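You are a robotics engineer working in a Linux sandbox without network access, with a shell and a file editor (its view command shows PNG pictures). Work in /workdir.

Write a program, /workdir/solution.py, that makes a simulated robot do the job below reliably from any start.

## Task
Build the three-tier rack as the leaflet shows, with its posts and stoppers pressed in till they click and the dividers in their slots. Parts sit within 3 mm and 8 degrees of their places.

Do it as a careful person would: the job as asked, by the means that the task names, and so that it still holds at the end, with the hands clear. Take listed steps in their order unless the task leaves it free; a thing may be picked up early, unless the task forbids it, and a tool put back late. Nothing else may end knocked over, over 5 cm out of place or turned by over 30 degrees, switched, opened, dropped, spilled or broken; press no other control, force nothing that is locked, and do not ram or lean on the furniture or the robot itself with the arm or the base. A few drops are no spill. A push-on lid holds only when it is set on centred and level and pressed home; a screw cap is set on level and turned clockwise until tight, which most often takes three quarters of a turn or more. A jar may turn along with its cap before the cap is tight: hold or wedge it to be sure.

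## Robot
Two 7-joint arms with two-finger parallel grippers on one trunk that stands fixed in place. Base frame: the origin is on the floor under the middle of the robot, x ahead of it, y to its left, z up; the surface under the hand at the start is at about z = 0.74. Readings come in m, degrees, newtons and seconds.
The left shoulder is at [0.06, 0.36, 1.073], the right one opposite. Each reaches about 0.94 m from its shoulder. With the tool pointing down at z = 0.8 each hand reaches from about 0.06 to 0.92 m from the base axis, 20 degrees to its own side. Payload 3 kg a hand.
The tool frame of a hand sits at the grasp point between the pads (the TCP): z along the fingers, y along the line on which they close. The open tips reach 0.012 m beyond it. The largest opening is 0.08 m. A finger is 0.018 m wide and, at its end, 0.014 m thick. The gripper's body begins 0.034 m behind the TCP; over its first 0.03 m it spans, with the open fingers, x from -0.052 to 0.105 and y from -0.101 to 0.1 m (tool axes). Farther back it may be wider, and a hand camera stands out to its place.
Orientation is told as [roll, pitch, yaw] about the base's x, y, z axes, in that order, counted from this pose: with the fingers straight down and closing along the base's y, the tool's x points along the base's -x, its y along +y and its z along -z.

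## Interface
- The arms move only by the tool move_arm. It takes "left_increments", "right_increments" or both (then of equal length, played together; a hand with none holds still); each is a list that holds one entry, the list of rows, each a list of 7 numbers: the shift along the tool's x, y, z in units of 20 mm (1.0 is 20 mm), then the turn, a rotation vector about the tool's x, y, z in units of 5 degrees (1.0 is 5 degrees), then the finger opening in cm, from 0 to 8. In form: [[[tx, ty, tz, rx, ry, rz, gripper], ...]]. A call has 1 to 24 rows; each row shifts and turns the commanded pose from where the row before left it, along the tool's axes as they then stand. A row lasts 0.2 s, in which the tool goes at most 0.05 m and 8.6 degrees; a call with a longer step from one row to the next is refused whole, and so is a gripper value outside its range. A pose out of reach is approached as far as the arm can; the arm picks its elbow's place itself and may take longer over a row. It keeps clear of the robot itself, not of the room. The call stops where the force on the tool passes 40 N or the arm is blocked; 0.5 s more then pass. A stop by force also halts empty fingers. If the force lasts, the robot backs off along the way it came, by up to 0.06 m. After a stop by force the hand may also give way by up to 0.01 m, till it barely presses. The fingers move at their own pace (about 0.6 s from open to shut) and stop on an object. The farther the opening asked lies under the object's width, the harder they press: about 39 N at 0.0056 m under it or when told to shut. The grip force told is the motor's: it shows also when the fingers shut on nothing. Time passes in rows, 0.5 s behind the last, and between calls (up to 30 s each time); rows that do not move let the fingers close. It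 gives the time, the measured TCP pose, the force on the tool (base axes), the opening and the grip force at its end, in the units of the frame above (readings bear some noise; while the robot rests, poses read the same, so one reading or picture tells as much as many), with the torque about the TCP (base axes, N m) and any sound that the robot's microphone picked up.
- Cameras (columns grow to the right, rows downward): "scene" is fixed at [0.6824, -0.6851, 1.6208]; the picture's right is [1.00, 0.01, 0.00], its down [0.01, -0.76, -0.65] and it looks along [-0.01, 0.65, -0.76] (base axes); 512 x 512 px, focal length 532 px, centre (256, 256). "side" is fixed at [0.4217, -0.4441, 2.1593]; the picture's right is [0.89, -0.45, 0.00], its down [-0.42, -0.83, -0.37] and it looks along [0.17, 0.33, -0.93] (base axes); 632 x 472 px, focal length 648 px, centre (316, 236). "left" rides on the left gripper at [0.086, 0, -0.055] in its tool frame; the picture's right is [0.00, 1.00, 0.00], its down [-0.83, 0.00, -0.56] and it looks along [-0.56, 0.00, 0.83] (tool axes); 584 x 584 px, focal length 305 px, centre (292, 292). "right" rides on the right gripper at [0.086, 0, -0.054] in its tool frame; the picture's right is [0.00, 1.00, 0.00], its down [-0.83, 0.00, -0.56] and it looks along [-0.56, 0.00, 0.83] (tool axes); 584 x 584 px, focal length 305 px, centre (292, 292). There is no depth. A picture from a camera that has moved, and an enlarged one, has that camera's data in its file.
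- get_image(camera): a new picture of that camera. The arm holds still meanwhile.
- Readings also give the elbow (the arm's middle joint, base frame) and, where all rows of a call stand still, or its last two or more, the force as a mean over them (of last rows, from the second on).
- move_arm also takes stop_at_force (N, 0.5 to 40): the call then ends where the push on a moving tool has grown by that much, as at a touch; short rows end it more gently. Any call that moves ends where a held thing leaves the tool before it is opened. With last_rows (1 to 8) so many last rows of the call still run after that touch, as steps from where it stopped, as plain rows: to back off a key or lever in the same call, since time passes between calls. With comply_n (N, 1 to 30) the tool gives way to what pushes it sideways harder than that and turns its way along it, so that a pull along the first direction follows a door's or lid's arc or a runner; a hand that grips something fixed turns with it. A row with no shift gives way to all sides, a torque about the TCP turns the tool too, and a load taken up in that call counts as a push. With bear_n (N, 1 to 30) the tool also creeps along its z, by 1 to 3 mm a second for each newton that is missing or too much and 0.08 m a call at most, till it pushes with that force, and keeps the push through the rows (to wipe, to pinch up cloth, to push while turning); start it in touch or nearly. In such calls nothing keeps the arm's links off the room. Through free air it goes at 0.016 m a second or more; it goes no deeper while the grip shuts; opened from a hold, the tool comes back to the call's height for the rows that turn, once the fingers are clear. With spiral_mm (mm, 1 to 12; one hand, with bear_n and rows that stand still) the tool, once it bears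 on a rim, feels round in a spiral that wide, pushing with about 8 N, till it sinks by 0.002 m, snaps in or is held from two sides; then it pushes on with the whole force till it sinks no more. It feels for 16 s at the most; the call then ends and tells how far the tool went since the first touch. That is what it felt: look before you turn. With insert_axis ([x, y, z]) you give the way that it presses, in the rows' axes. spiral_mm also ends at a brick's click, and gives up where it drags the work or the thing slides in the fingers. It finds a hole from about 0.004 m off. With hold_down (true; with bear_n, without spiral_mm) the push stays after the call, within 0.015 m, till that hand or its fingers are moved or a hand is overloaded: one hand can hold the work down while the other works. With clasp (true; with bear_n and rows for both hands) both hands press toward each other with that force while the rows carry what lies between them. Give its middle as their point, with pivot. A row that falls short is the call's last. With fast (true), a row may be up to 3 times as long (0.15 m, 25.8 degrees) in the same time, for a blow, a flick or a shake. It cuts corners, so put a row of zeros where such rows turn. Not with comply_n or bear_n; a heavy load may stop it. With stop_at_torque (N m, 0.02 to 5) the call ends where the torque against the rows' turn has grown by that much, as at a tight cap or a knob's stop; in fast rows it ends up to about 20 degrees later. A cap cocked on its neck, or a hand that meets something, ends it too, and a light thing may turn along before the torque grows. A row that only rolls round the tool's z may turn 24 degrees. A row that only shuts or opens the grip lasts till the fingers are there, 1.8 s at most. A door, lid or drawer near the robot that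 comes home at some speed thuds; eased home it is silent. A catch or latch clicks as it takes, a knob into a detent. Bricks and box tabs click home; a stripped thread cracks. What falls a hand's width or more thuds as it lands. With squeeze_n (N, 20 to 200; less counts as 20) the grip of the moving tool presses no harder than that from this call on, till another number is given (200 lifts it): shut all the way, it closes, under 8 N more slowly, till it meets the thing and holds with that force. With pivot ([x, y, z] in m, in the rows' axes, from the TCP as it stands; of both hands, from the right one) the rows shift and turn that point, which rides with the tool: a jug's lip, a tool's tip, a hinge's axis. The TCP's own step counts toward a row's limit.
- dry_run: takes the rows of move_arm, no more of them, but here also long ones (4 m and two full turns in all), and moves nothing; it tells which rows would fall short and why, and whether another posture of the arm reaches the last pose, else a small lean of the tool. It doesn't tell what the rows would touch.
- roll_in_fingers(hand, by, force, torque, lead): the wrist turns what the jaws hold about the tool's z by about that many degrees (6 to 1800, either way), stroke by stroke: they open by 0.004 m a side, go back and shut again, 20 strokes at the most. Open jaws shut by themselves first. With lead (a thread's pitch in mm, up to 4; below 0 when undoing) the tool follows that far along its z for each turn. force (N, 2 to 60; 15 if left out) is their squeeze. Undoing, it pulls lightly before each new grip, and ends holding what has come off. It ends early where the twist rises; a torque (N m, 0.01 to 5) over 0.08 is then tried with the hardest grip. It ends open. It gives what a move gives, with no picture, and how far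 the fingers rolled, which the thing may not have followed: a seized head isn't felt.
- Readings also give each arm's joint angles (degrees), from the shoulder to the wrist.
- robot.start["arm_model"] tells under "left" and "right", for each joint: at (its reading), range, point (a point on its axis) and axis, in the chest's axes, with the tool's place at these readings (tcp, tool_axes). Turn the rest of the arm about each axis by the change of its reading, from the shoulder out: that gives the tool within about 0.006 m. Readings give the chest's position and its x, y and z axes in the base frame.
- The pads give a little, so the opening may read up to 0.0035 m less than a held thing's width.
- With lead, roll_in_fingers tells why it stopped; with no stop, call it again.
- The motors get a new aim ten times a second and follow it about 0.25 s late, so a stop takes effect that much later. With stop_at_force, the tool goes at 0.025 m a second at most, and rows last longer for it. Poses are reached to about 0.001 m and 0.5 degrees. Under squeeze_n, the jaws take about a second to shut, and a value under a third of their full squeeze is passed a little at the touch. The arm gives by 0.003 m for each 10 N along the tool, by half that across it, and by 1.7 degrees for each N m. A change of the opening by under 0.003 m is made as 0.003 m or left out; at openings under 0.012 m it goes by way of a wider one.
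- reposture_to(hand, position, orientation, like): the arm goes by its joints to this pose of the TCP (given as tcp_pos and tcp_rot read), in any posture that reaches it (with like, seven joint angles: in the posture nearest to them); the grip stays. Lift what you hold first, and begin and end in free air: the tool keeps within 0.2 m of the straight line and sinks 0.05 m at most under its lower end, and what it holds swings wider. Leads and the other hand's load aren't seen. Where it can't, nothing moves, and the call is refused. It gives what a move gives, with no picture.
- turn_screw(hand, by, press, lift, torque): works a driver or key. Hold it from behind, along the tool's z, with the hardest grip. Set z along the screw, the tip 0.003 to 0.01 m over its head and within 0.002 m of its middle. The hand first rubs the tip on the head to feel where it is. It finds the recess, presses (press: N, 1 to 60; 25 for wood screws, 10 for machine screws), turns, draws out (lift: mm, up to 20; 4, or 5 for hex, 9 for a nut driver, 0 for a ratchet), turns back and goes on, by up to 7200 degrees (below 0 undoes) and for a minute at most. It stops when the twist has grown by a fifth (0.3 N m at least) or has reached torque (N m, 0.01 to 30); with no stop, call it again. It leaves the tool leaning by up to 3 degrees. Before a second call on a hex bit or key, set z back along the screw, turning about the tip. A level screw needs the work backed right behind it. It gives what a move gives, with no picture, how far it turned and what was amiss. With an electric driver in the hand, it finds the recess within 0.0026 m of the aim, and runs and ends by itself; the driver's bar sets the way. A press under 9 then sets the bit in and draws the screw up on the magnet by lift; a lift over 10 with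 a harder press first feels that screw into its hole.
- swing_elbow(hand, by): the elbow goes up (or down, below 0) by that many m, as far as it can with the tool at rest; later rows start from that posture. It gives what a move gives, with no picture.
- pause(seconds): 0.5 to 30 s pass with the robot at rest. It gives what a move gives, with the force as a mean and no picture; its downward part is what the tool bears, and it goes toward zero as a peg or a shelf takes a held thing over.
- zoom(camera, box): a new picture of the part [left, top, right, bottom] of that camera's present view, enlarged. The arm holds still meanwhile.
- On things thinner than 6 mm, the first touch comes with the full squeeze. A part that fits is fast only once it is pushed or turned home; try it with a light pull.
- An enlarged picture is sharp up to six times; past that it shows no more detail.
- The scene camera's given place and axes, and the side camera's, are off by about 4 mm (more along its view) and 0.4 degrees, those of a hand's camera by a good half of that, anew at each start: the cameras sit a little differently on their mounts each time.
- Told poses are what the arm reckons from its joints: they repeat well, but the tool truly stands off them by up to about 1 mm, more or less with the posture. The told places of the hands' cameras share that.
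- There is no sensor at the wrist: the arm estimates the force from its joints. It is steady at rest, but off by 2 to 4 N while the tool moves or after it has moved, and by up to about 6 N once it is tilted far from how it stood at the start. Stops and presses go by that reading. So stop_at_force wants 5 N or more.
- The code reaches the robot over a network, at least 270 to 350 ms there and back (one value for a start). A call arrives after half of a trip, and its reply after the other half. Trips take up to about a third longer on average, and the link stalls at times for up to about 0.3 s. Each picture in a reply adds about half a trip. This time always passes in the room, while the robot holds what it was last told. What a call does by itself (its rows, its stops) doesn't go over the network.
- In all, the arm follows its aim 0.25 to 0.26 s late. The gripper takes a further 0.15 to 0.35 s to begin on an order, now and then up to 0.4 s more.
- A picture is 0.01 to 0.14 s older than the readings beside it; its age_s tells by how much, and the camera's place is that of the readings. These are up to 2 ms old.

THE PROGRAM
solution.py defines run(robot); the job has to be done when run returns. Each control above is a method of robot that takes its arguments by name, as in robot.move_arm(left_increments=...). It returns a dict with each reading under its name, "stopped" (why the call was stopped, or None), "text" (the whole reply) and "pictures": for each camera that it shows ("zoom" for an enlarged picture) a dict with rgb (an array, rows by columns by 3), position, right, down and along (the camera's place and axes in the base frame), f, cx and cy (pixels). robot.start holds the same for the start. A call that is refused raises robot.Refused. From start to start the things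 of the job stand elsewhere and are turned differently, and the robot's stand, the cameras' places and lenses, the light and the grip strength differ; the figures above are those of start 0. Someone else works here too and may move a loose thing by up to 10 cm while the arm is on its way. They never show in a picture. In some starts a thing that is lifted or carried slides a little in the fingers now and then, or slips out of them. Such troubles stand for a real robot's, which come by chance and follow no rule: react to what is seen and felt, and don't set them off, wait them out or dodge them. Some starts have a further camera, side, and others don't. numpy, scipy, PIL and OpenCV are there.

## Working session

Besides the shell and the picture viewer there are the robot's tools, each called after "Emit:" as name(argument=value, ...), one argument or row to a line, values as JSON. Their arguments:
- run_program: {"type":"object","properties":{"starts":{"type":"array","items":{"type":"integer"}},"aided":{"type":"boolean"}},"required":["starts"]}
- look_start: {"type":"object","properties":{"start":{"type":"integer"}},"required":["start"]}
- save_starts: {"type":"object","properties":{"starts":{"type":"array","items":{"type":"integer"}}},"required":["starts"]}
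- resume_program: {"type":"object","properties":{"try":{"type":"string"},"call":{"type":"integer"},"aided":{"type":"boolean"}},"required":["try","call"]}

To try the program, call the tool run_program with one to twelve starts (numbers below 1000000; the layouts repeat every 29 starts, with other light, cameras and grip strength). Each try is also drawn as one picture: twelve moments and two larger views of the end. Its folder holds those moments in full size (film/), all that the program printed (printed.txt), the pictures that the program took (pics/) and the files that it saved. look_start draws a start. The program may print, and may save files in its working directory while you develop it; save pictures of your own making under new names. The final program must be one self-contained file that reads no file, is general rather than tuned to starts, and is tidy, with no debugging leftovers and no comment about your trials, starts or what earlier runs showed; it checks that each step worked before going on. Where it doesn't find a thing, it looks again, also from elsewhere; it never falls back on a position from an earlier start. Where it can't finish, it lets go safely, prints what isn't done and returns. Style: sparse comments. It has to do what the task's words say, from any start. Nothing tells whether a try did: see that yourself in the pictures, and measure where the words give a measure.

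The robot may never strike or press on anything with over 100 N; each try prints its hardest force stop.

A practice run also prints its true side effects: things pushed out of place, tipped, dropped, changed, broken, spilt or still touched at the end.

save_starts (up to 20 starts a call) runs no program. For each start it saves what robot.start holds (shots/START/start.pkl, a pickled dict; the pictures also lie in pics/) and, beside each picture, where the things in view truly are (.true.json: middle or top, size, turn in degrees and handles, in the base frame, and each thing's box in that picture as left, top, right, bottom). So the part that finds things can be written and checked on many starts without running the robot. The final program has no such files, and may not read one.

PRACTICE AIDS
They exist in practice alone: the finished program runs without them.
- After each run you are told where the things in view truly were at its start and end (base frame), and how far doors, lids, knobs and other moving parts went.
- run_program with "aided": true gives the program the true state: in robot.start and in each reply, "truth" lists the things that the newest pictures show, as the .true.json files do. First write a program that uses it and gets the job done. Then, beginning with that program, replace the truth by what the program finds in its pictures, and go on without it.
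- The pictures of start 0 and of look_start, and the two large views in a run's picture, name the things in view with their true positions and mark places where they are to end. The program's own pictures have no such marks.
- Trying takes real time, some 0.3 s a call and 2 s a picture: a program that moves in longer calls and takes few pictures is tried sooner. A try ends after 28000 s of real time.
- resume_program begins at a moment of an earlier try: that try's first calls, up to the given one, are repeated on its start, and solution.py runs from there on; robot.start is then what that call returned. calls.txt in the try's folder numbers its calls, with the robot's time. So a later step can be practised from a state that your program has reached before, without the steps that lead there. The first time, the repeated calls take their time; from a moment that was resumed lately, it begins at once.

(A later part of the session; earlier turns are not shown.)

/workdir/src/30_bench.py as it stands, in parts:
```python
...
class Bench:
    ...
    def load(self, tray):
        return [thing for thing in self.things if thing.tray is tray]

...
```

```bash
cd /workdir && cat src/20_vision.py; cat jt.py; cat build.sh sub.py; ls; ls runs | tail -20
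```

```text
def ramp(value, zero, one):
    return np.clip((value - zero) / (one - zero), 0, 1)


def sample(image, pixels):
    """Bilinear values at picture coordinates, shaped (rows, columns, 2)."""
    at = (pixels - 0.5).astype(np.float32)
    return cv2.remap(image, at[..., 0], at[..., 1], cv2.INTER_LINEAR, borderMode=cv2.BORDER_REPLICATE)


def nudge(frame, twist):
    """The motion by a small shift and turn given in the axes of a frame."""
    origin, axes = frame[:3, 3], frame[:3, :3]
    turn = spin(axes @ twist[3:])
    return pose(origin + axes @ twist[:3] - turn @ origin, turn)


def spread(shift, turn):
    return np.concatenate([np.broadcast_to(shift, 3) * MM, np.broadcast_to(turn, 3) * DEG])


def camera_pose(picture):
    axes = np.column_stack([picture['right'], picture['down'], picture['along']])
    return pose(picture['position'], Rotation.from_matrix(axes).as_matrix())


class Eye:
    """A hand camera's mounting error and colour cast."""

    def __init__(self):
        self.trim = np.eye(4)
        self.woods = []


class Shot:
    def __init__(self, picture, eye, hands, wood=None):
        self.eye, self.hands = eye, hands
        self.told = camera_pose(picture)
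        self.drift = np.eye(4)
        self.f = picture['f']
        self.centre = np.array([picture['cx'], picture['cy']], float)
        self.rgb = cv2.GaussianBlur(np.asarray(picture['rgb'], np.float32), (0, 0), 0.7)
        self.size = np.array(self.rgb.shape[1::-1])
        self.wood = self.find_wood() if wood is None else wood
        self.maps = {}

    @property
    def pose(self):
        return self.told @ self.eye.trim @ self.drift

    def project(self, points):
        local = apply(inverse(self.pose), points)
        depth = local[..., 2]
        return self.centre + self.f * local[..., :2] / np.maximum(depth, 1e-3)[..., None], depth

    def rays(self, pixels):
        local = np.concatenate([(pixels - self.centre) / self.f, np.ones_like(pixels[..., :1])], -1)
        return unit(local) @ self.pose[:3, :3].T

    def within(self, pixels, margin=3):
        return ((pixels > margin) & (pixels < self.size - margin)).all(-1)

    def chroma(self, rgb):
        red, green, blue = np.moveaxis(np.log(rgb + 4), -1, 0)
        return red - green, blue - green, rgb[..., 1]

    def find_wood(self):
        """The table's colour, which serves as the white balance."""
        u, v, light = self.chroma(self.rgb[::4, ::4])
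        wood = (u > 0.03) & (u < 0.38) & (v < -0.15) & (v > -0.6) & (light > 35) & (light < 215)
        if wood.mean() > 0.04:
            self.eye.woods.append([np.median(channel[wood]) for channel in (u, v, light)])
        if not self.eye.woods:
            return np.array([0.19, -0.32, 100.0])
        return (np.median(self.eye.woods, axis=0) + self.eye.woods[-1]) / 2

    def likeness(self, colour):
        """How much each pixel looks like this colour, from 0 to 1."""
        if colour not in self.maps:
            u, v, light = self.chroma(self.rgb)
            u, v, light = u - self.wood[0] + 0.18, v - self.wood[1] - 0.28, light / self.wood[2]
            if colour == 'white':
                warm = (u - v) / 0.46
                value = (ramp(warm, 0.80, 0.35) * ramp(warm, -0.65, -0.35)
                         * ramp(np.abs(u + 0.63 * v), 0.26, 0.13) * ramp(light, 0.38, 0.62))
            elif colour == 'wood':
                value = ramp(u - v, 0.05, 0.2) * ramp(light, 0.3, 0.5)
            elif colour == 'lavender':
                value = ramp(v, 0.06, 0.22) * ramp(v, 0.85, 0.65) * ramp(u, 0.26, 0.12) * ramp(u, -0.45, -0.25)
                value = value * ramp(light, 0.15, 0.3)
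            elif colour == 'pink':
                value = ramp(u + 0.63 * v, 0.12, 0.32) * ramp(u, 0.12, 0.26) * ramp(v, -0.2, -0.08)
                value = value * ramp(light, 0.1, 0.2)
            elif colour == 'teal':
                value = ramp(u, -0.2, -0.5) * ramp(v, 0.55, 0.35) * ramp(v, -0.45, -0.25)
            else:
                value = ramp(v + 1.2 * u, -0.24, -0.48) * ramp(u, -0.12, 0.02)
            self.maps[colour] = value.astype(np.float32)
        return self.maps[colour]

    def cast(self, rays, frame, solids):
        back = inverse(frame)
        origin, local = apply(back, self.pose[:3, 3]), rays @ back[:3, :3].T
        return np.min([solid.entry(origin, local) for solid in solids], axis=0)

    def free_range(self, scene, colour):
        """How far the view is open at every third pixel, which is not at all toward known things of this colour."""
        pixels = np.moveaxis(np.indices(self.size[::-1] // 3 + 1)[::-1], 0, -1) * 3 + 1.5
        rays = self.rays(pixels.reshape(-1, 2))
        reach, blind = np.full(len(rays), np.inf), np.zeros(len(rays), bool)
        for thing in scene:
            hit = self.cast(rays, thing.pose, thing.solids)
            blind, reach = np.where(hit < reach, thing.colour == colour, blind), np.minimum(reach, hit)
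        for frame, solids in self.hands:
            blind |= np.isfinite(self.cast(rays, frame, solids))
        blind = ndimage.binary_dilation(blind.reshape(pixels.shape[:2]))
        return np.where(blind, 0, reach.reshape(blind.shape))

    def cover(self, bodies, grow=0):
        """The pixels that these posed solids take up."""
        mask = np.zeros(self.size[::-1], np.uint8)
        for frame, solids in bodies:
            for solid in solids:
                local = apply(inverse(self.pose) @ frame, solid.points)
                front, behind = local[local[:, 2] > 0.004], local[local[:, 2] <= 0.004]
                if len(front):
                    cuts = [a + (b - a) * (a[2] - 0.004) / (a[2] - b[2]) for a in front[:8] for b in behind[:8]]
                    local = np.vstack([front, *cuts])
                    pixels = np.clip(self.centre + self.f * local[:, :2] / local[:, 2:], -20000, 20000)
                    cv2.fillConvexPoly(mask, cv2.convexHull(pixels.astype(np.int32)), 1)
        if grow:
            mask = cv2.dilate(mask, np.ones((2 * grow + 1, 2 * grow + 1), np.uint8))
        return mask

    def outline(self, thing, scene, faint=False):
        """Points on the thing's silhouette that should show, with their pixels and outward normals."""
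        points, normals = [], []
        for solid in thing.solids:
            corners = apply(thing.pose, solid.points)
            pixels, depth = self.project(corners)
            if depth.min() < 0.02 or (pixels.max(0) < 0).any() or (pixels.min(0) > self.size).any():
                continue
            a = cv2.convexHull(pixels.astype(np.float32), returnPoints=False).ravel()
            b = np.roll(a, -1)
            run = pixels[b] - pixels[a]
            length = np.linalg.norm(run, axis=1)
            ends = np.cumsum(length)
            stops = np.arange(1.0, ends[-1], max(3.0, 1.5 * MM * self.f / depth.mean()))
            side = np.searchsorted(ends, stops)
            part = (1 - (ends[side] - stops) / length[side])[:, None]
            normal = unit(run[side])[:, ::-1] * (1, -1)
            outward = np.sign(((pixels[a[side]] - pixels[a].mean(0)) * normal).sum(1))
            points.append(corners[a[side]] * (1 - part) + corners[b[side]] * part)
            normals.append(normal * outward[:, None])
        if not points:
            return np.zeros((0, 3)), np.zeros((0, 2)), np.zeros((0, 2))
        points, normals = np.vstack(points), np.vstack(normals)
        pixels, depth = self.project(points)
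        keep = self.within(pixels, 6)
        points, normals, pixels, depth = points[keep], normals[keep], pixels[keep], depth[keep]
        outside = self.rays(pixels + normals * np.maximum(2, MM * self.f / depth)[:, None])
        direct = self.rays(pixels)
        distance = np.linalg.norm(points - self.pose[:3, 3], axis=1)
        clear = np.ones(len(points), bool)
        for other in scene:
            hit = self.cast(outside, other.pose, other.solids)
            blends = other is thing or (other.colour == thing.colour and not faint)
            clear &= np.isinf(hit) if blends else hit > distance + 4 * MM * (other.colour == thing.colour)
            if other is not thing:
                clear &= self.cast(direct, other.pose, other.solids) > distance - MM
        for frame, solids in self.hands:
            clear &= np.isinf(self.cast(outside, frame, solids)) & (self.cast(direct, frame, solids) > distance)
        return points[clear], pixels[clear], normals[clear]

    def edges(self, thing, scene, span, faint=False):
        """How far the seen edge lies outside the expected one in m, and how that changes as each point moves."""
        faint = faint and thing.colour == 'white'
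        points, pixels, normals = self.outline(thing, scene, faint)
        if not len(points):
            return points, points, np.zeros(0), np.zeros(0)
        local = apply(inverse(self.pose), points)
        grain = local[:, 2] / self.f
        step = np.maximum(span / grain, 2.5) / 10
        ticks = np.arange(-16, 17)
        line = pixels[:, None] + normals[:, None] * (step[:, None] * ticks)[..., None]
        total = np.cumsum(sample(self.likeness(thing.colour), line), axis=1)
        at = np.arange(6, 27)
        inside = (total[:, at - 1] - total[:, at - 5]) / 4
        drop = inside - (total[:, at + 6] - total[:, at]) / 6
        if faint:
            u, v, light = self.chroma(sample(self.rgb, line))
            tone = np.cumsum(np.dstack([3 * u, 3 * v, np.log(light + 4)]), axis=1)
            jump = np.linalg.norm(tone[:, at - 1] - tone[:, at - 4] - tone[:, at + 3] + tone[:, at], axis=2) / 3
            drop = np.maximum(drop, 0.7 * ramp(inside, 0.2, 0.6) * jump / (jump + 0.2))
        best = np.argmax(drop * (1 - 0.002 * ticks[at] ** 2), axis=1)
        found = (drop[np.arange(len(best)), best] > 0.3) & (best > 0) & (best < 20)
        offset = ticks[at][best] * step

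        fine = np.maximum(0.5, step / 2)[:, None] * np.arange(-6, 7)
        line = pixels[:, None] + normals[:, None] * (offset[:, None] + fine)[..., None]
        change = np.diff(sample(self.rgb, line) ** 1.5, axis=1)
        way = unit(change[:, 2:-2].sum(1))
        slope = (change * way[:, None]).sum(2)
        slope = np.maximum(slope - 0.4 * slope[:, 2:-2].max(1, keepdims=True), 0) + 1e-6
        offset = offset + (slope * (fine[:, 1:] + fine[:, :-1]) / 2).sum(1) / slope.sum(1)

        across = np.column_stack([normals, -(normals * local[:, :2]).sum(1) / local[:, 2]]) @ self.pose[:3, :3].T
        return points, across, np.where(found, offset * grain, np.nan), grain


class Loose:
    """Things that a fit may move as one, about a frame and within a prior spread."""

    def __init__(self, things, frame, sigma):
        self.things, self.frame, self.sigma = things, frame, sigma


def fit(shots, scene, groups, spans=(6, 3, 1.5), drifts=None, trim=None, faint=False):
    """Lays the outlines of the groups on the pictures. Gives each thing's count of points and the share that fit."""
    drifts = drifts or {}
    eyes = list({id(shot.eye): shot.eye for shot in shots}.values()) if trim is not None else []
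    owners = [*groups, *drifts, *eyes]
    column = {id(owner): 6 * k for k, owner in enumerate(owners)}
    sigma = np.concatenate([group.sigma for group in groups] + list(drifts.values()) + [trim] * len(eyes))
    sigma = np.maximum(sigma, 1e-7)
    total = np.zeros(len(sigma))

    def lever(points, across, frame):
        return np.hstack([across @ frame[:3, :3], np.cross(points - frame[:3, 3], across) @ frame[:3, :3]])

    for span in spans:
        blocks, tally = [], {thing: [0, 0] for group in groups for thing in group.things}
        for shot, group in itertools.product(shots, groups):
            for thing in group.things:
                points, across, offset, grain = shot.edges(thing, scene, span * MM, faint)
                tally[thing][0] += len(offset)
                found = np.isfinite(offset)
                if found.sum() < 4:
                    continue
                points, across = points[found], across[found]
                rows = np.zeros((len(points), len(sigma)))
                rows[:, column[id(group)]:][:, :6] = lever(points, across, group.frame)
                for owner in (shot, shot.eye):
                    if id(owner) in column:
                        rows[:, column[id(owner)]:][:, :6] = -lever(points, across, shot.pose)
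                noise = np.hypot(0.12 * MM, 0.35 * grain[found])
                blocks.append((thing, rows * sigma, offset[found], noise, min(1.0, 25 / len(points))))
        if not blocks:
            break
        rows, offset, noise = (np.concatenate([entry[k] for entry in blocks]) for k in (1, 2, 3))
        share = np.concatenate([np.full(len(entry[2]), entry[4]) for entry in blocks])
        move = np.zeros(len(sigma))
        for width in (0.6, 0.3, 0.15, 0.08):
            scale = np.maximum(width * span * MM, 2 * noise)
            weight = share / noise ** 2 / (1 + ((offset - rows @ move) / scale) ** 2) ** 2
            move = np.linalg.solve(rows.T @ (rows * weight[:, None]) + np.eye(len(sigma)),
                                   rows.T @ (offset * weight) - total)
        total += move
        for thing, rows, offset, noise, _ in blocks:
            tally[thing][1] += int((np.abs(offset - rows @ move) < 0.3 * MM + 2 * noise).sum())
        for owner, twist in zip(owners, (move * sigma).reshape(-1, 6)):
            if isinstance(owner, Loose):
                motion = nudge(owner.frame, twist)
                owner.frame = pose(apply(motion, owner.frame[:3, 3]), owner.frame[:3, :3])
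                for thing in owner.things:
                    thing.pose = motion @ thing.pose
            elif isinstance(owner, Shot):
                owner.drift = owner.drift @ nudge(np.eye(4), twist)
            else:
                owner.trim = owner.trim @ nudge(np.eye(4), twist)
    return {thing: (seen, good / max(seen, 1)) for thing, (seen, good) in tally.items()}
import re,sys
s,side,t0,t1=sys.argv[1],sys.argv[2],float(sys.argv[3]),float(sys.argv[4]); last=None; t=0
for l in open(s+'/log.txt'):
    m=re.match(r"\s+t(\d+) (\w) (\(.*?\)) err (\[.*?\]) (\[.*?\]).* q (\[.*?\])(.*)",l)
    if m:
        t=int(m[1])
        if m[2]==side and t0<=t<=t1:
            q=eval(m[6])
            if last is None or max(abs(a-b) for a,b in zip(q,last))>9: print(t,m[3],m[6],m[4] if max(map(abs,eval(m[4])))>3 else '',m[7].strip()[:50]); last=q
    elif t0<=t<=t1 and ('refused' in l or 'TROUBLE' in l): print(l.strip()[:90])
#!/bin/sh
# build.sh [final]
cd /workdir
if [ "$1" = final ]; then cat src/*.py | grep -v '  #D$' > solution.py; else cat src/*.py > solution.py; fi
python3 -c "import ast;ast.parse(open('solution.py').read())" && wc -l solution.py
def sub(f,a,b):
    import glob
    f=glob.glob(f'/workdir/src/{f}*')[0]
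    s=open(f).read(); assert s.count(a)==1,(f,s.count(a),a); open(f,'w').write(s.replace(a,b))
benches.pkl
build.sh
dev.py
jt.py
lib0.py
mont.py
pics
probe1.py
probe2.py
probe3.py
probe4.py
probe5.py
runs
shots
solution.py
src
start0
sub.py
t1.py
t_col.py
t_dbg.py
t_dbg2.py
t_faint.py
t_find.py
t_fit.py
t_fix.py
t_leaf.py
t_map.py
t_miss.py
t_plan.py
t_res.py
t_shape.py
t_slot.py
t_stop.py
t_z.py
tab.py
vis.py
013_start37
013_start38
013_start39
013_start40
013_start41
014_start43
014_start44
014_start45
014_start47
014_start49
014_start53
014_start54
014_start55
014_start56
015_start58
015_start59
015_start60
015_start75
015_start79
015_start80
```

```bash
cd /workdir && grep -n "TROUBLE\|refused" runs/015_start58/log.txt | head -5; grep -n "TROUBLE\|refused" runs/015_start75/log.txt | head -3; grep -n "TROUBLE\|refused" runs/015_start79/log.txt | head -3; python3 jt.py runs/015_start80 r 0 1000 | head -120
```

```text
271:      refused it found no way there; nothing moved
279:TROUBLE the left arm falls short
344:      refused it found no way there; nothing moved
360:TROUBLE the right arm falls short
365:TROUBLE the right arm falls short
458:TROUBLE the right arm falls short
464:TROUBLE the right arm falls short
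469:TROUBLE the right arm falls short
474:TROUBLE the right arm falls short
480:TROUBLE the right arm falls short
486:TROUBLE the right arm falls short
4 (0.5602 -0.2594 1.1000 0.0 0.0 -0.1) [5, -8, 6, 123, 1, 64, 11]  
27 (0.7257 -0.4770 0.9531 -0.2 -0.2 -14.9) [-10, 23, 0, 110, 5, 33, -14]  
32 (0.7903 -0.4918 0.9638 90.1 -0.1 -0.0) [-19, 42, 13, 73, -9, 66, -96]  
37 (0.7229 -0.4651 0.9525 170.2 -0.2 24.9) [-35, 23, 25, 117, -26, 18, -161]  
38 (0.7226 -0.4654 0.9523 169.9 -0.1 24.9) [-11, 21, 2, 118, -3, 16, -176]  elbow
52 (0.6744 -0.1374 1.0127 169.9 -0.1 24.9) [26, 13, -5, 117, -23, 30, -131]  
75 (0.9177 -0.2042 0.8044 159.7 -0.1 38.2) [18, 74, -12, 50, -24, 27, -123]  
79 (0.9178 -0.2044 0.8002 171.1 -0.1 38.1) [13, 73, -6, 54, -25, 19, -136]  
92 (0.7542 -0.2100 0.8286 38.1 0.9 0.1) [22, 47, -13, 86, 14, 49, -34]  
97 (0.5905 -0.2152 0.8076 -94.9 0.5 38.3) [24, 29, -16, 125, 76, 46, 41]  
100 (0.5909 -0.2166 0.8075 -94.9 0.5 38.3) [8, 28, 0, 125, 70, 40, 43]  elbow
124 (0.7338 -0.1820 0.8230 35.7 0.2 0.2) [13, 44, 2, 91, -2, 46, -20]  
130 (0.8942 -0.1434 0.8011 182.0 0.1 30.2) [6, 72, 16, 53, -39, 29, -146]  
132 (0.8936 -0.1429 0.8011 182.0 -0.2 30.1) [14, 71, 2, 55, -18, 25, -154]  elbow
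137 (0.8885 -0.1427 0.7988 183.0 -0.1 22.0) [12, 74, 6, 47, -15, 39, -160]  
142 (0.8885 -0.1425 0.7579 183.0 0.2 21.9) [13, 82, 6, 37, -15, 40, -161]  
148 (0.5287 -0.0397 0.7830 159.9 -0.2 38.8) [90, 48, -51, 130, -31, 3, -75]  
150 (0.5289 -0.0394 0.7823 160.0 -0.2 39.0) [78, 41, -42, 126, -62, 11, -52]  elbow
152 (0.5291 -0.0396 0.7828 160.0 -0.1 39.0) [61, 34, -24, 124, -77, 21, -44]  elbow
153 (0.5288 -0.0398 0.7832 159.9 0.0 38.8) [41, 32, -4, 123, -86, 31, -43]  elbow
171 (0.6064 -0.2777 0.8208 33.0 0.2 1.6) [10, 25, -2, 125, 1, 31, -25]  
173 (0.6267 -0.3407 0.8256 -0.1 0.1 -0.3) [10, 26, -8, 124, 7, 30, -3]  
186 (0.7444 -0.1190 0.8407 -0.1 0.2 -0.1) [24, 47, -6, 82, 6, 51, 16]  
209 (0.6274 -0.3926 0.8272 0.0 -0.1 0.0) [6, 26, -9, 123, 7, 31, -8]  
223 (0.7443 -0.1803 0.8426 0.4 0.2 -0.2) [19, 44, -5, 88, 5, 48, 12]  
248 (0.5894 0.0485 0.8641 60.1 -0.1 -11.9) [26, 33, 12, 109, -3, 28, -23]  
262 (0.8141 -0.0511 0.8774 29.9 0.0 -12.0) [21, 57, 2, 62, 0, 49, -8]  
302 (0.6455 0.0478 0.8649 45.0 0.2 -0.1) [30, 43, 6, 86, -5, 51, -7]  
316 (0.8141 -0.2488 0.8774 45.0 0.0 -0.1) [6, 52, 3, 68, -3, 60, -35]  
349 (0.5891 0.1008 0.8648 60.1 0.1 0.3) [32, 41, 11, 90, -9, 50, -14]  
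363 (0.6767 -0.2494 0.8782 60.2 0.0 0.0) [3, 28, 8, 110, -5, 42, -46]  
407 (0.5511 -0.1754 0.9576 44.8 0.0 -25.7) [-12, 0, 35, 144, 39, 15, -58]  
446 (0.6739 -0.4136 1.0294 75.0 0.0 -35.9) [-32, 15, 19, 110, 36, 60, -108]  
447 (0.6751 -0.4146 1.0285 74.9 -0.1 -35.9) [-14, 15, 1, 109, 41, 63, -110]  elbow
472 (0.6461 0.1010 0.8642 119.9 -0.2 -11.8) [29, 49, 9, 77, 6, 54, -88]  
487 (0.8174 -0.2486 0.9840 45.7 -0.6 -11.9) [15, 40, -11, 77, 17, 56, -47]  
524 (0.5882 0.1525 0.8652 15.4 -0.1 -21.6) [65, 43, -22, 97, 6, 24, 30]  
526 (0.5885 0.1525 0.8656 15.1 -0.2 -21.4) [48, 40, -4, 97, -19, 26, 46]  elbow
540 (0.8139 -0.0512 0.9830 14.8 0.1 -22.2) [20, 43, 3, 74, -7, 41, 12]  
570 (0.6456 0.1539 0.8650 59.8 0.1 -12.0) [29, 51, 16, 76, -12, 43, -14]  
571 (0.6451 0.1539 0.8648 59.9 0.0 -11.9) [40, 50, 1, 77, 4, 42, -22]  elbow
586 (0.6795 -0.2484 0.9843 60.5 -0.3 -11.9) [11, 16, -3, 113, 14, 44, -62]  
637 (0.4020 -0.0527 1.0578 0.5 0.2 -36.0) [12, -28, 34, 154, -23, 25, 65]  
639 (0.4021 -0.0524 1.0580 0.5 0.1 -36.2) [42, -23, 4, 152, -47, 33, 82]  elbow
659 (0.8195 -0.4151 0.8410 8.5 0.1 -12.2) [130, -82, -105, 78, -83, 66, 18]  
682 (0.6856 -0.1516 1.0219 90.4 0.0 -12.1) [136, -76, -84, 95, -68, 85, -38]  
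684 (0.6856 -0.1511 1.0210 90.3 -0.2 -11.9) [138, -88, -75, 95, -80, 95, -36]  elbow
706 (0.6266 -0.4458 0.8270 -0.3 0.0 0.0) [101, -82, -99, 116, -87, 79, 36]  
721 (0.7479 -0.1827 1.0520 0.7 0.0 -0.1) [148, -66, -93, 74, -66, 94, 42]  
722 (0.7484 -0.1823 1.0521 0.7 -0.1 0.0) [150, -78, -79, 73, -81, 104, 44]  elbow
724 (0.7484 -0.1832 1.0523 0.7 -0.1 0.0) [152, -87, -68, 72, -93, 112, 44]  elbow
734 (0.7475 -0.1827 0.9965 0.3 -0.1 0.0) [147, -83, -81, 78, -85, 101, 46] [0.0, -0.1, 5.6] {'stop_at_force': 7} stopped in row 19 (right hand
742 (0.6285 -0.4964 0.8252 0.0 0.0 -0.4) [98, -83, -99, 113, -87, 79, 30]  
763 (0.7492 -0.1201 1.0512 0.4 0.0 -0.2) [158, -67, -94, 67, -67, 95, 44]  
786 (0.5906 -0.1211 0.9835 29.9 0.0 -0.1) [134, -76, -83, 112, -75, 92, 37]  
787 (0.5905 -0.1214 0.9840 29.9 0.0 -0.1) [136, -87, -77, 111, -83, 101, 38]  elbow
789 (0.5901 -0.1214 0.8238 29.9 -0.1 -0.1) [136, -81, -100, 114, -86, 78, 38]  
804 (0.6801 -0.2501 1.0476 30.5 -0.1 0.3) [128, -70, -82, 96, -70, 96, 17]  
805 (0.6788 -0.2513 1.0476 30.5 0.0 0.1) [131, -84, -72, 96, -81, 107, 19]  elbow
823 (0.4811 -0.5800 1.1218 0.2 -0.1 0.0) [72, -77, -61, 121, -63, 106, 20]  
858 (0.5060 -0.1526 1.1339 30.1 0.0 -35.7) [104, -75, -61, 142, -83, 68, 45]  
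886 (0.5166 -0.0821 0.8018 110.6 0.2 -0.1) [138, -76, -104, 123, -86, 71, -32]  
889 (0.5229 -0.0381 0.8015 160.0 -0.1 29.8) [152, -66, -110, 125, -108, 74, -58]  
891 (0.5242 -0.0379 0.8017 160.1 0.0 30.0) [148, -81, -103, 126, -117, 87, -63]  elbow
908 (0.7930 -0.2387 1.0499 82.0 -0.1 -42.7) [132, -84, -84, 79, -52, 70, -54]  
910 (0.8156 -0.2559 1.0489 75.3 0.1 -58.4) [128, -85, -89, 82, -38, 54, -60]  
963 (0.6432 -0.1530 1.1351 30.1 -0.1 -35.7) [102, -22, -80, 125, -32, 26, 10]  
965 (0.6427 -0.1518 1.1345 30.2 0.2 -36.2) [85, -9, -65, 127, -3, 21, -10]  elbow
967 (0.6434 -0.1519 1.1347 30.2 0.0 -35.7) [53, -4, -33, 127, 10, 22, -19]  elbow
969 (0.6437 -0.1522 1.1340 30.2 0.0 -35.7) [20, -4, -1, 126, 16, 23, -23]  elbow
994 (0.4804 -0.5804 1.1206 0.1 -0.1 0.2) [-6, -15, -20, 127, -6, 68, -23]  
996 (0.4801 -0.5800 1.1201 0.1 0.0 0.2) [-25, -14, -2, 127, -1, 68, -27]  elbow
```

```bash
cd /workdir && python3 - <<'E'
import pickle
s=pickle.load(open('shots/0/start.pkl','rb'))
import numpy as np
np.set_printoptions(precision=3,suppress=True)
for side in ('left','right'):
    m=s['arm_model'][side]
    for k in m: print(side,k,np.array(m[k]).tolist())
print(s['chest position'],s['chest axes'])
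E
cat t_plan.py
```

```text
left at [3.57, -8.89, -0.89, 127.74, -0.14, 61.17, 2.8]
left range [[-164.0, 164.0], [-99.0, 99.0], [-164.0, 164.0], [6.0, 174.0], [-164.0, 164.0], [-33.0, 179.0], [-209.0, 119.0]]
left point [[0.06, 0.36, 0.0], [0.06, 0.36, 0.0], [0.0113, 0.363, 0.3122], [0.0927, 0.3592, 0.325], [0.4684, 0.3413, 0.212], [0.4684, 0.3413, 0.212], [0.5563, 0.3371, 0.1049]]
left axis [[0.0, 0.0, -1.0], [0.0623, 0.9981, 0.0], [0.1542, -0.0096, -0.988], [0.0469, 0.9989, -0.0024], [-0.8749, 0.0423, 0.4825], [0.0481, 0.9988, -0.0002], [0.0003, 0.0002, 1.0]]
left slides [False, False, False, False, False, False, False]
left tcp [0.5562, 0.337, 0.0049]
left tool_axes [[-1.0, -0.0007, 0.0003], [-0.0007, 1.0, -0.0002], [-0.0003, -0.0002, -1.0]]
right at [20.37, -8.9, 5.66, 125.42, 0.97, 63.45, 25.54]
right range [[-164.0, 164.0], [-99.0, 99.0], [-164.0, 164.0], [6.0, 174.0], [-164.0, 164.0], [-33.0, 179.0], [-209.0, 119.0]]
right point [[0.06, -0.36, 0.0], [0.06, -0.36, 0.0], [0.0141, -0.377, 0.3122], [0.0873, -0.3412, 0.3249], [0.43, -0.176, 0.227], [0.43, -0.176, 0.227], [0.5094, -0.138, 0.12]]
right axis [[0.0, 0.0, 1.0], [-0.3481, 0.9375, 0.0], [-0.1451, -0.0539, 0.9879], [-0.4378, 0.8989, -0.0153], [0.8071, 0.3855, -0.4471], [-0.431, 0.9023, -0.0001], [-0.0001, -0.0001, -1.0]]
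right slides [False, False, False, False, False, False, False]
right tcp [0.5094, -0.1381, 0.02]
right tool_axes [[-1.0, 0.0002, 0.0001], [0.0002, 1.0, -0.0001], [-0.0001, -0.0001, -1.0]]
[0.0002, 0.0001, 1.073] [[1.0, 0.0, 0.0], [0.0, 1.0, 0.0], [0.0, 0.0, 1.0]]
# planning only: teleports things
import sys,time,pickle,os
from dev import *
os.makedirs(f'/tmp/w{os.getpid()}',exist_ok=True); os.chdir(f'/tmp/w{os.getpid()}')
G=src(); G['dump']=lambda *a:None; globals().update(G)
class Rb:
    def __init__(s,n): s.start=pickle.load(open(f'/workdir/shots/{n}/start.pkl','rb'))
B=pickle.load(open('/workdir/benches.pkl','rb'))
class J(Job):
    def pick(s,p):
        a=p.arm; a.stance=p.pick; a.tool=frames(p.pick)[0]; s.p=p
        t=p.thing
        if t.kind in RADIUS and (t.upright or abs(wrap(p.pick[3]-heading(t.pose[:3,2]),180))<50): t.pose=squared(t,p.pick[3])
        a.origin=t.pose; a.take(t,p.opening); a.width=0.004; return a
    def lay(s,a,goals): s.put(a,goals,None)
    def place(s,a,goals,tier): s.put(a,goals,tier)
    def put(s,a,goals,tier):
        p=s.p; stn,goal=s.aim(a,goals); a.held=None
        if p.thing.kind=='stopper' or not tier or p.cost>(3 if p.thing.kind=='post' else 2.5): s.out.append(f"{p.thing.kind[0]}{'' if tier else '*'}{p.arm.side[0].upper()}{p.cost:.1f}({p.pick[5]:.0f},{stn[5]:.0f})")
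        else: s.out.append('.')
        s.bench.move(p.thing,goal); p.thing.tray=tier
    def survey(s): pass
    def travel(s,*a): pass
    def search(s,*a): pass
    def recover(s,*a): raise GiveUp('trouble')
def make(n):
    seed,n=n,n%29
    j=J(Rb(n)); b=j.bench; j.out=[]
    if n in B:
        th,kit,leaf,b.bare=B[n]; b.things=[Thing(*t) for t in th]; b.find_kit()
    else:
        b.things=true_things(G,n); b.find_kit(); leaf=b.kit.pose@flat(.345,0,-.009)
        loc=(FLOOR-b.kit.pose[:2,3])@b.kit.pose[:2,:2]; b.bare=(loc[...,0]>-.08)&(abs(loc[...,1])<.42)
        for t in truth(n):
            if 'stopper' in t['name'] and t['tilt']>45: b.things.append(lying('stopper',np.array(t['centre']),t['yaw']))
        for h in STOPPER_HOLES[:b.missing('stopper')]: b.things.append(Thing('stopper','white',b.kit.pose@flat(*h,HOLDER-PEG-BOARD)))
    if seed>=29:
        r=np.random.default_rng(seed); pool=[inverse(k)@t[2] for th,k,_,_ in B.values() for t in th if t[0]=='stopper']
        b.things=[t for t in b.things if t.kind!='stopper']
        b.leaflet=Thing('tray','white',leaf); b.leaflet.solids=[LEAFLET]
        while b.missing('stopper'):
            t=Thing('stopper','white',b.kit.pose@pool[r.integers(len(pool))]); top=cv2.dilate(b.heights(b.things),disc(.004))
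            if not t.upright:
                m=t.middle+r.normal(0,.006,3); m[2]=b.ground(*m[:2])+.0112; t=lying('stopper',m,r.uniform(0,360))
                if (top[cell_of(apply(t.pose,CLOUDS['stopper']))]>m[2]-.010).any() or min(np.linalg.norm(m-a.shoulder) for a in j.arms)>.935: continue
            if all(np.linalg.norm(o.middle-t.middle)>.04 for o in b.loose('stopper')): b.things.append(t)
    b.leaflet=Thing('tray','white',leaf); b.leaflet.solids=[LEAFLET]
    return j
if __name__=='__main__' or True:
  for n in map(int,sys.argv[1:]) if sys.argv[1:] else range(29):
    j=make(n); t0=time.time()
    try: j.build()
    except GiveUp as e: j.out.append('FAIL')
    print(n,f'{time.time()-t0:.0f}s',*j.out,flush=True)
```

```bash
cd /workdir && ls runs/015_start80 | grep -v "^v0\|^v1\|^job\|^insp" ; head -c 1500 runs/015_start80/calls.txt; cat dev.py
```

```text
calls.txt
film
film.png
log.txt
pics
printed.txt
solution.py
1 1.7 s move_arm
2 2.1 s get_image
3 4.1 s move_arm
4 4.5 s get_image
5 11.5 s move_arm
6 11.8 s get_image
7 16.4 s move_arm
8 18.0 s reposture_to
9 18.3 s get_image
10 22.9 s move_arm
11 23.2 s get_image
12 26.9 s move_arm
13 27.2 s get_image
14 31.8 s move_arm
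15 32.1 s get_image
16 36.7 s move_arm
17 38.5 s reposture_to
18 38.8 s get_image
19 44.8 s move_arm
20 47.2 s move_arm
21 48.8 s reposture_to
22 51.9 s move_arm
23 52.2 s get_image
24 75.2 s move_arm
25 75.6 s get_image
26 77.7 s move_arm
27 79.4 s move_arm
28 80.5 s move_arm
29 82.7 s move_arm
30 84.1 s move_arm
31 85.9 s move_arm
32 91.7 s move_arm
33 97.3 s move_arm
34 98.4 s move_arm
35 100.0 s reposture_to
36 101.0 s move_arm
37 103.7 s move_arm
38 105.4 s move_arm
39 107.1 s move_arm
40 108.3 s move_arm
41 110.1 s move_arm
42 110.5 s get_image
43 123.9 s move_arm
44 129.5 s move_arm
45 130.6 s move_arm
46 132.1 s reposture_to
47 132.5 s get_image
48 135.3 s move_arm
49 137.2 s move_arm
50 138.3 s move_arm
51 140.5 s move_arm
52 142.0 s move_arm
53 143.6 s move_arm
54 148.2 s move_arm
55 150.1 s reposture_to
56 151.6 s reposture_to
57 153.3 s reposture_to
58 154.3 s move_arm
59 156.8 s move_arm
60 159.1 s move_arm
61 160.8 s move_arm
62 162.1 s move_arm
63 163.8 s move_arm
64 164.2 s get_image
65 170.9 s move_arm
66 173.1 s move_arm
67 173.5 s get_image
68 175.1 s move_arm
69 176.4 s move_arm
70 177.4 s move_arm
71 179.7 s move_arm
72 181.1 s move_arm
73 182.8 s move_arm
74 186.1 s move_arm
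75 191.6 s move_arm
7import json,glob,pickle,numpy as np,cv2
from PIL import Image
from vis import load,save
def src(*names,g=None):
    g=g if g is not None else {}
    for f in sorted(glob.glob('/workdir/src/*.py')):
        if not names or any(n in f for n in names): exec(compile(open(f).read(),f,'exec'),g)
    return g
def truth(s):
    th={}
    for f in glob.glob(f'/workdir/shots/{s%29}/pics/*.true.json'):
        for t in json.load(open(f))['things']: th[(t['name'],tuple(t['centre']))]=t
    return list(th.values())
def true_things(G,s):
    out=[]
    for t in truth(s):
        c=t['centre']; n=t['name']
        if 'tray' in n: out.append(G['Thing']('tray',n.split()[0],G['flat'](c[0],c[1],c[2]-.02,t['yaw'])))
        if 'divider' in n: out.append(G['Thing']('divider','yellow',G['flat'](c[0],c[1],c[2]-.02,t['yaw']+90)))
        if 'post' in n: out.append(G['Thing']('post','white',G['flat'](c[0],c[1],c[2]-.0455)))
    return out
def mount(G,s,side):
    d=pickle.load(open(f'/workdir/shots/{s%29}/start.pkl','rb'))
    from scipy.spatial.transform import Rotation as Ro
    T=G['pose'](d[side+'_tcp_pos'],Ro.from_euler('xyz',d[side+'_tcp_rot'],degrees=True).as_matrix()@G['DOWN'])
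    return G['inverse'](T)@G['camera_pose'](d['pictures'][side])
def survey_shots(G,s):
    eyes={k:G['Eye']() for k in('left','right')}; shots=[]
    for f in sorted(glob.glob(f'/workdir/runs/007_start{s}/pics/*.png')):
        if '/000_' in f: continue
        side='left' if 'left' in f else 'right'; p=load(f)
        T=G['camera_pose'](p)@G['inverse'](mount(G,s,side))
        sh=G['Shot'](p,eyes[side],[(T,G['fingers'](0.08)+G['PALM'][:1])]); sh.name=f.split('/')[-1]; shots.append(sh)
    return eyes,shots
def overlay(sh,things,scene,span=None,scale=1):
    im=cv2.resize(np.clip(sh.rgb,0,255).astype(np.uint8),None,fx=scale,fy=scale,interpolation=cv2.INTER_CUBIC)
    for t in things:
        P,px,n=sh.outline(t,scene)
        if span: _,_,off,gr=sh.edges(t,scene,span)
        for i,q in enumerate(px):
            c=(0,255,0) if not span or np.isfinite(off[i]) else (255,0,0)
            cv2.circle(im,tuple(int(round((v*scale-.5)*8)) for v in q),6,c,-1,cv2.LINE_AA,3)
    return im
```

```bash
cd /workdir && sed -n 255,285p runs/015_start58/log.txt | cut -c1-230; grep -n "t6[3-5][0-9] r" runs/015_start80/log.txt | cut -c1-200
```

```text
pick white post at [0.6132 0.2643 0.7969] left cost 2.52 (0.6132 0.2643 0.8204 -60.0 0.0 -45.0)
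      t422 l (0.6136 0.2631 0.8638 -59.9 -0.1 -45.2) err [0.4, -1.2, -1.6] [0.1, -0.1, -0.2] F [-0.9, 2.5, 1.6] w 0.0799 q [-26, 23, 32, 130, 82, 25, -133]   
      t424 l (0.6137 0.2644 0.8642 -59.9 -0.1 -45.1) err [0.4, 0.5, -0.7] [0.1, -0.0, -0.0] F [-0.4, 2.8, -0.1] w 0.0799 q [-3, 20, 8, 130, 88, 33, -134] elbow  
      t425 l (0.6138 0.2641 0.8645 -59.9 -0.1 -45.1) err [0.5, 0.2, -0.4] [0.1, -0.0, -0.0] F [-0.4, 3.1, 0.2] w 0.0799 q [4, 20, 1, 130, 89, 35, -134] elbow  
   confirm white post 0.80 moved [-0.8, 1.1, -0.4] lean 0 turn -0.0
   picture v020_at_post
   grip (0.6124 0.2654 0.8200 -60.0 0.0 -45.0) 0.032 cost 2.56
      t428 l (0.6133 0.2637 0.8620 -59.9 -0.1 -45.0) err [-0.0, -0.2, 0.1] [0.0, -0.1, 0.1] F [-0.4, 3.6, 0.8] w 0.0317 q [4, 20, 1, 130, 89, 35, -134]   
      t429 l (0.6124 0.2651 0.8620 -59.9 -0.1 -45.0) err [-0.0, -0.3, -0.0] [0.1, -0.1, -0.0] F [-0.3, 3.1, 0.7] w 0.0317 q [4, 20, 1, 130, 89, 35, -135]   
      t430 l (0.6122 0.2654 0.8529 -59.9 -0.1 -45.0) err [-0.2, -0.0, -0.1] [0.1, -0.1, -0.0] F [-0.4, 2.8, 0.2] w 0.0317 q [4, 21, 1, 130, 90, 35, -136]   
      t433 l (0.6125 0.2658 0.8206 -59.9 -0.1 -45.0) err [0.1, 0.4, 0.6] [0.1, -0.1, -0.0] F [-1.3, 2.2, 0.8] w 0.0317 q [3, 26, 2, 128, 94, 35, -141] {'stop_at_force': 10}  
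      t434 l (0.6126 0.2659 0.8206 -59.9 -0.1 -45.0) err [0.1, 0.3, 0.4] [0.1, -0.0, -0.0] F [-1.1, 2.2, 0.7] w 0.0175 q [3, 26, 2, 128, 94, 35, -141]   
      t436 l (0.6125 0.2660 0.8500 -59.9 -0.1 -45.0) err [-0.0, 0.3, -0.3] [-0.0, -0.1, -0.0] F [-0.8, 2.5, -0.6] w 0.0175 q [3, 21, 1, 130, 90, 35, -136]   
   aim (0.8377 -0.0848 0.9497 -45.3 -0.0 -45.0) 1.3
      t437 r (0.6082 -0.1108 1.0250 29.6 0.2 -32.1) err [128.2, 469.2, -95.0] [29.6, 0.2, -32.1] F [3.6, 0.1, 0.5] w 0.0799 q [1, 22, 30, 96, 164, -32, -174]   
      t443 l (0.8363 -0.0862 0.9841 -45.6 0.1 -45.2) err [-1.4, -1.4, 0.4] [-0.3, 0.1, -0.2] F [-0.9, 3.5, -0.2] w 0.0175 q [47, 63, -34, 55, 68, 34, -51]   
      refused it found no way there; nothing moved
   watch 29 cost 2.20 (0.6972 -0.2255 1.0293 45.0 0.0 -36.0)
      t444 r (0.6114 -0.1144 1.0253 30.1 0.2 -32.0) err [-85.8, 111.1, -4.0] [-14.9, 0.2, 4.0] F [1.6, -0.5, 1.1] w 0.0799 q [-1, 23, 30, 96, 165, -33, -175]   
   inspect [('white post', 195, 0.78), ('pink tray', 165, 0.99)] held [-0.8, -0.1, 1.4, 0.4, 0.5, -0.3] tier [1.0, -1.1, -0.0, -0.0, -0.0, -0.3] drift [0.0, 0.0, -0.0, -0.0, -0.0, -0.0] [0.2, 0.4, -0.0, 0.0, 0.0, 0.0]
   picture v021_insp_post
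      t446 l (0.8364 -0.0857 0.9843 -45.6 0.1 -45.2) err [-0.8, -2.6, 15.2] [-0.0, -0.4, 0.2] F [-0.9, 3.7, 0.2] w 0.0175 q [47, 63, -34, 55, 68, 34, -51]   
      t448 l (0.8364 -0.0857 0.9843 -45.6 0.1 -45.2) err [-0.8, -2.6, 15.2] [-0.0, -0.4, 0.2] F [-0.9, 3.6, 0.2] w 0.0175 q [47, 63, -34, 55, 68, 34, -51]   
      t449 l (0.8364 -0.0857 0.9843 -45.6 0.1 -45.2) err [-0.8, -2.6, 15.2] [-0.0, -0.4, 0.2] F [-0.9, 3.6, 0.2] w 0.0175 q [47, 63, -34, 55, 68, 34, -51]   
TROUBLE the left arm falls short
      t450 l (0.8364 -0.0857 0.9843 -45.6 0.1 -45.2) err [0.0, 0.0, -0.2] [0.0, -0.0, 0.0] F [-0.9, 3.6, 0.1] w 0.0175 q [47, 63, -34, 55, 68, 34, -51]   
   still holding
STEP post pink [ 0.8384 -0.0845  0.8801]
   aim (0.8371 -0.0831 0.9501 -45.6 0.4 -45.4) 1.3
      t451 r (0.6074 -0.1254 1.0260 29.7 0.2 -32.1) err [127.4, 454.6, -94.0] [29.7, 0.2, -32.1] F [1.7, 0.5, 0.2] w 0.0799 q [-4, 21, 32, 98, 165, -32, -175]   
      t452 l (0.8362 -0.0832 0.9844 -45.6 0.8 -45.3) err [-1.0, -0.1, 0.3] [-0.0, 0.3, 0.1] F [-1.6, 3.2, 0.2] w 0.0175 q [48, 62, -34, 56, 68, 33, -52]   
381:      t637 r (0.4020 -0.0527 1.0578 0.5 0.2 -36.0) err [-1.4, -1.3, 1.5] [0.5, 0.2, -0.0] F [1.4, 1.4, -2.4] w 0.0799 q [12, -28, 34, 154, -23, 25, 65]   
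382:      t639 r (0.4021 -0.0524 1.0580 0.5 0.1 -36.2) err [0.1, 0.3, 0.2] [-0.1, -0.1, -0.2] F [1.6, 1.2, 0.5] w 0.0799 q [42, -23, 4, 152, -47, 33, 82] elbow  
394:      t659 r (0.8195 -0.4151 0.8410 8.5 0.1 -12.2) err [0.2, -0.3, 1.7] [0.0, 0.1, -0.2] F [0.3, -1.3, -0.9] w 0.0499 q [130, -82, -105, 78, -83, 66, 18]   
```

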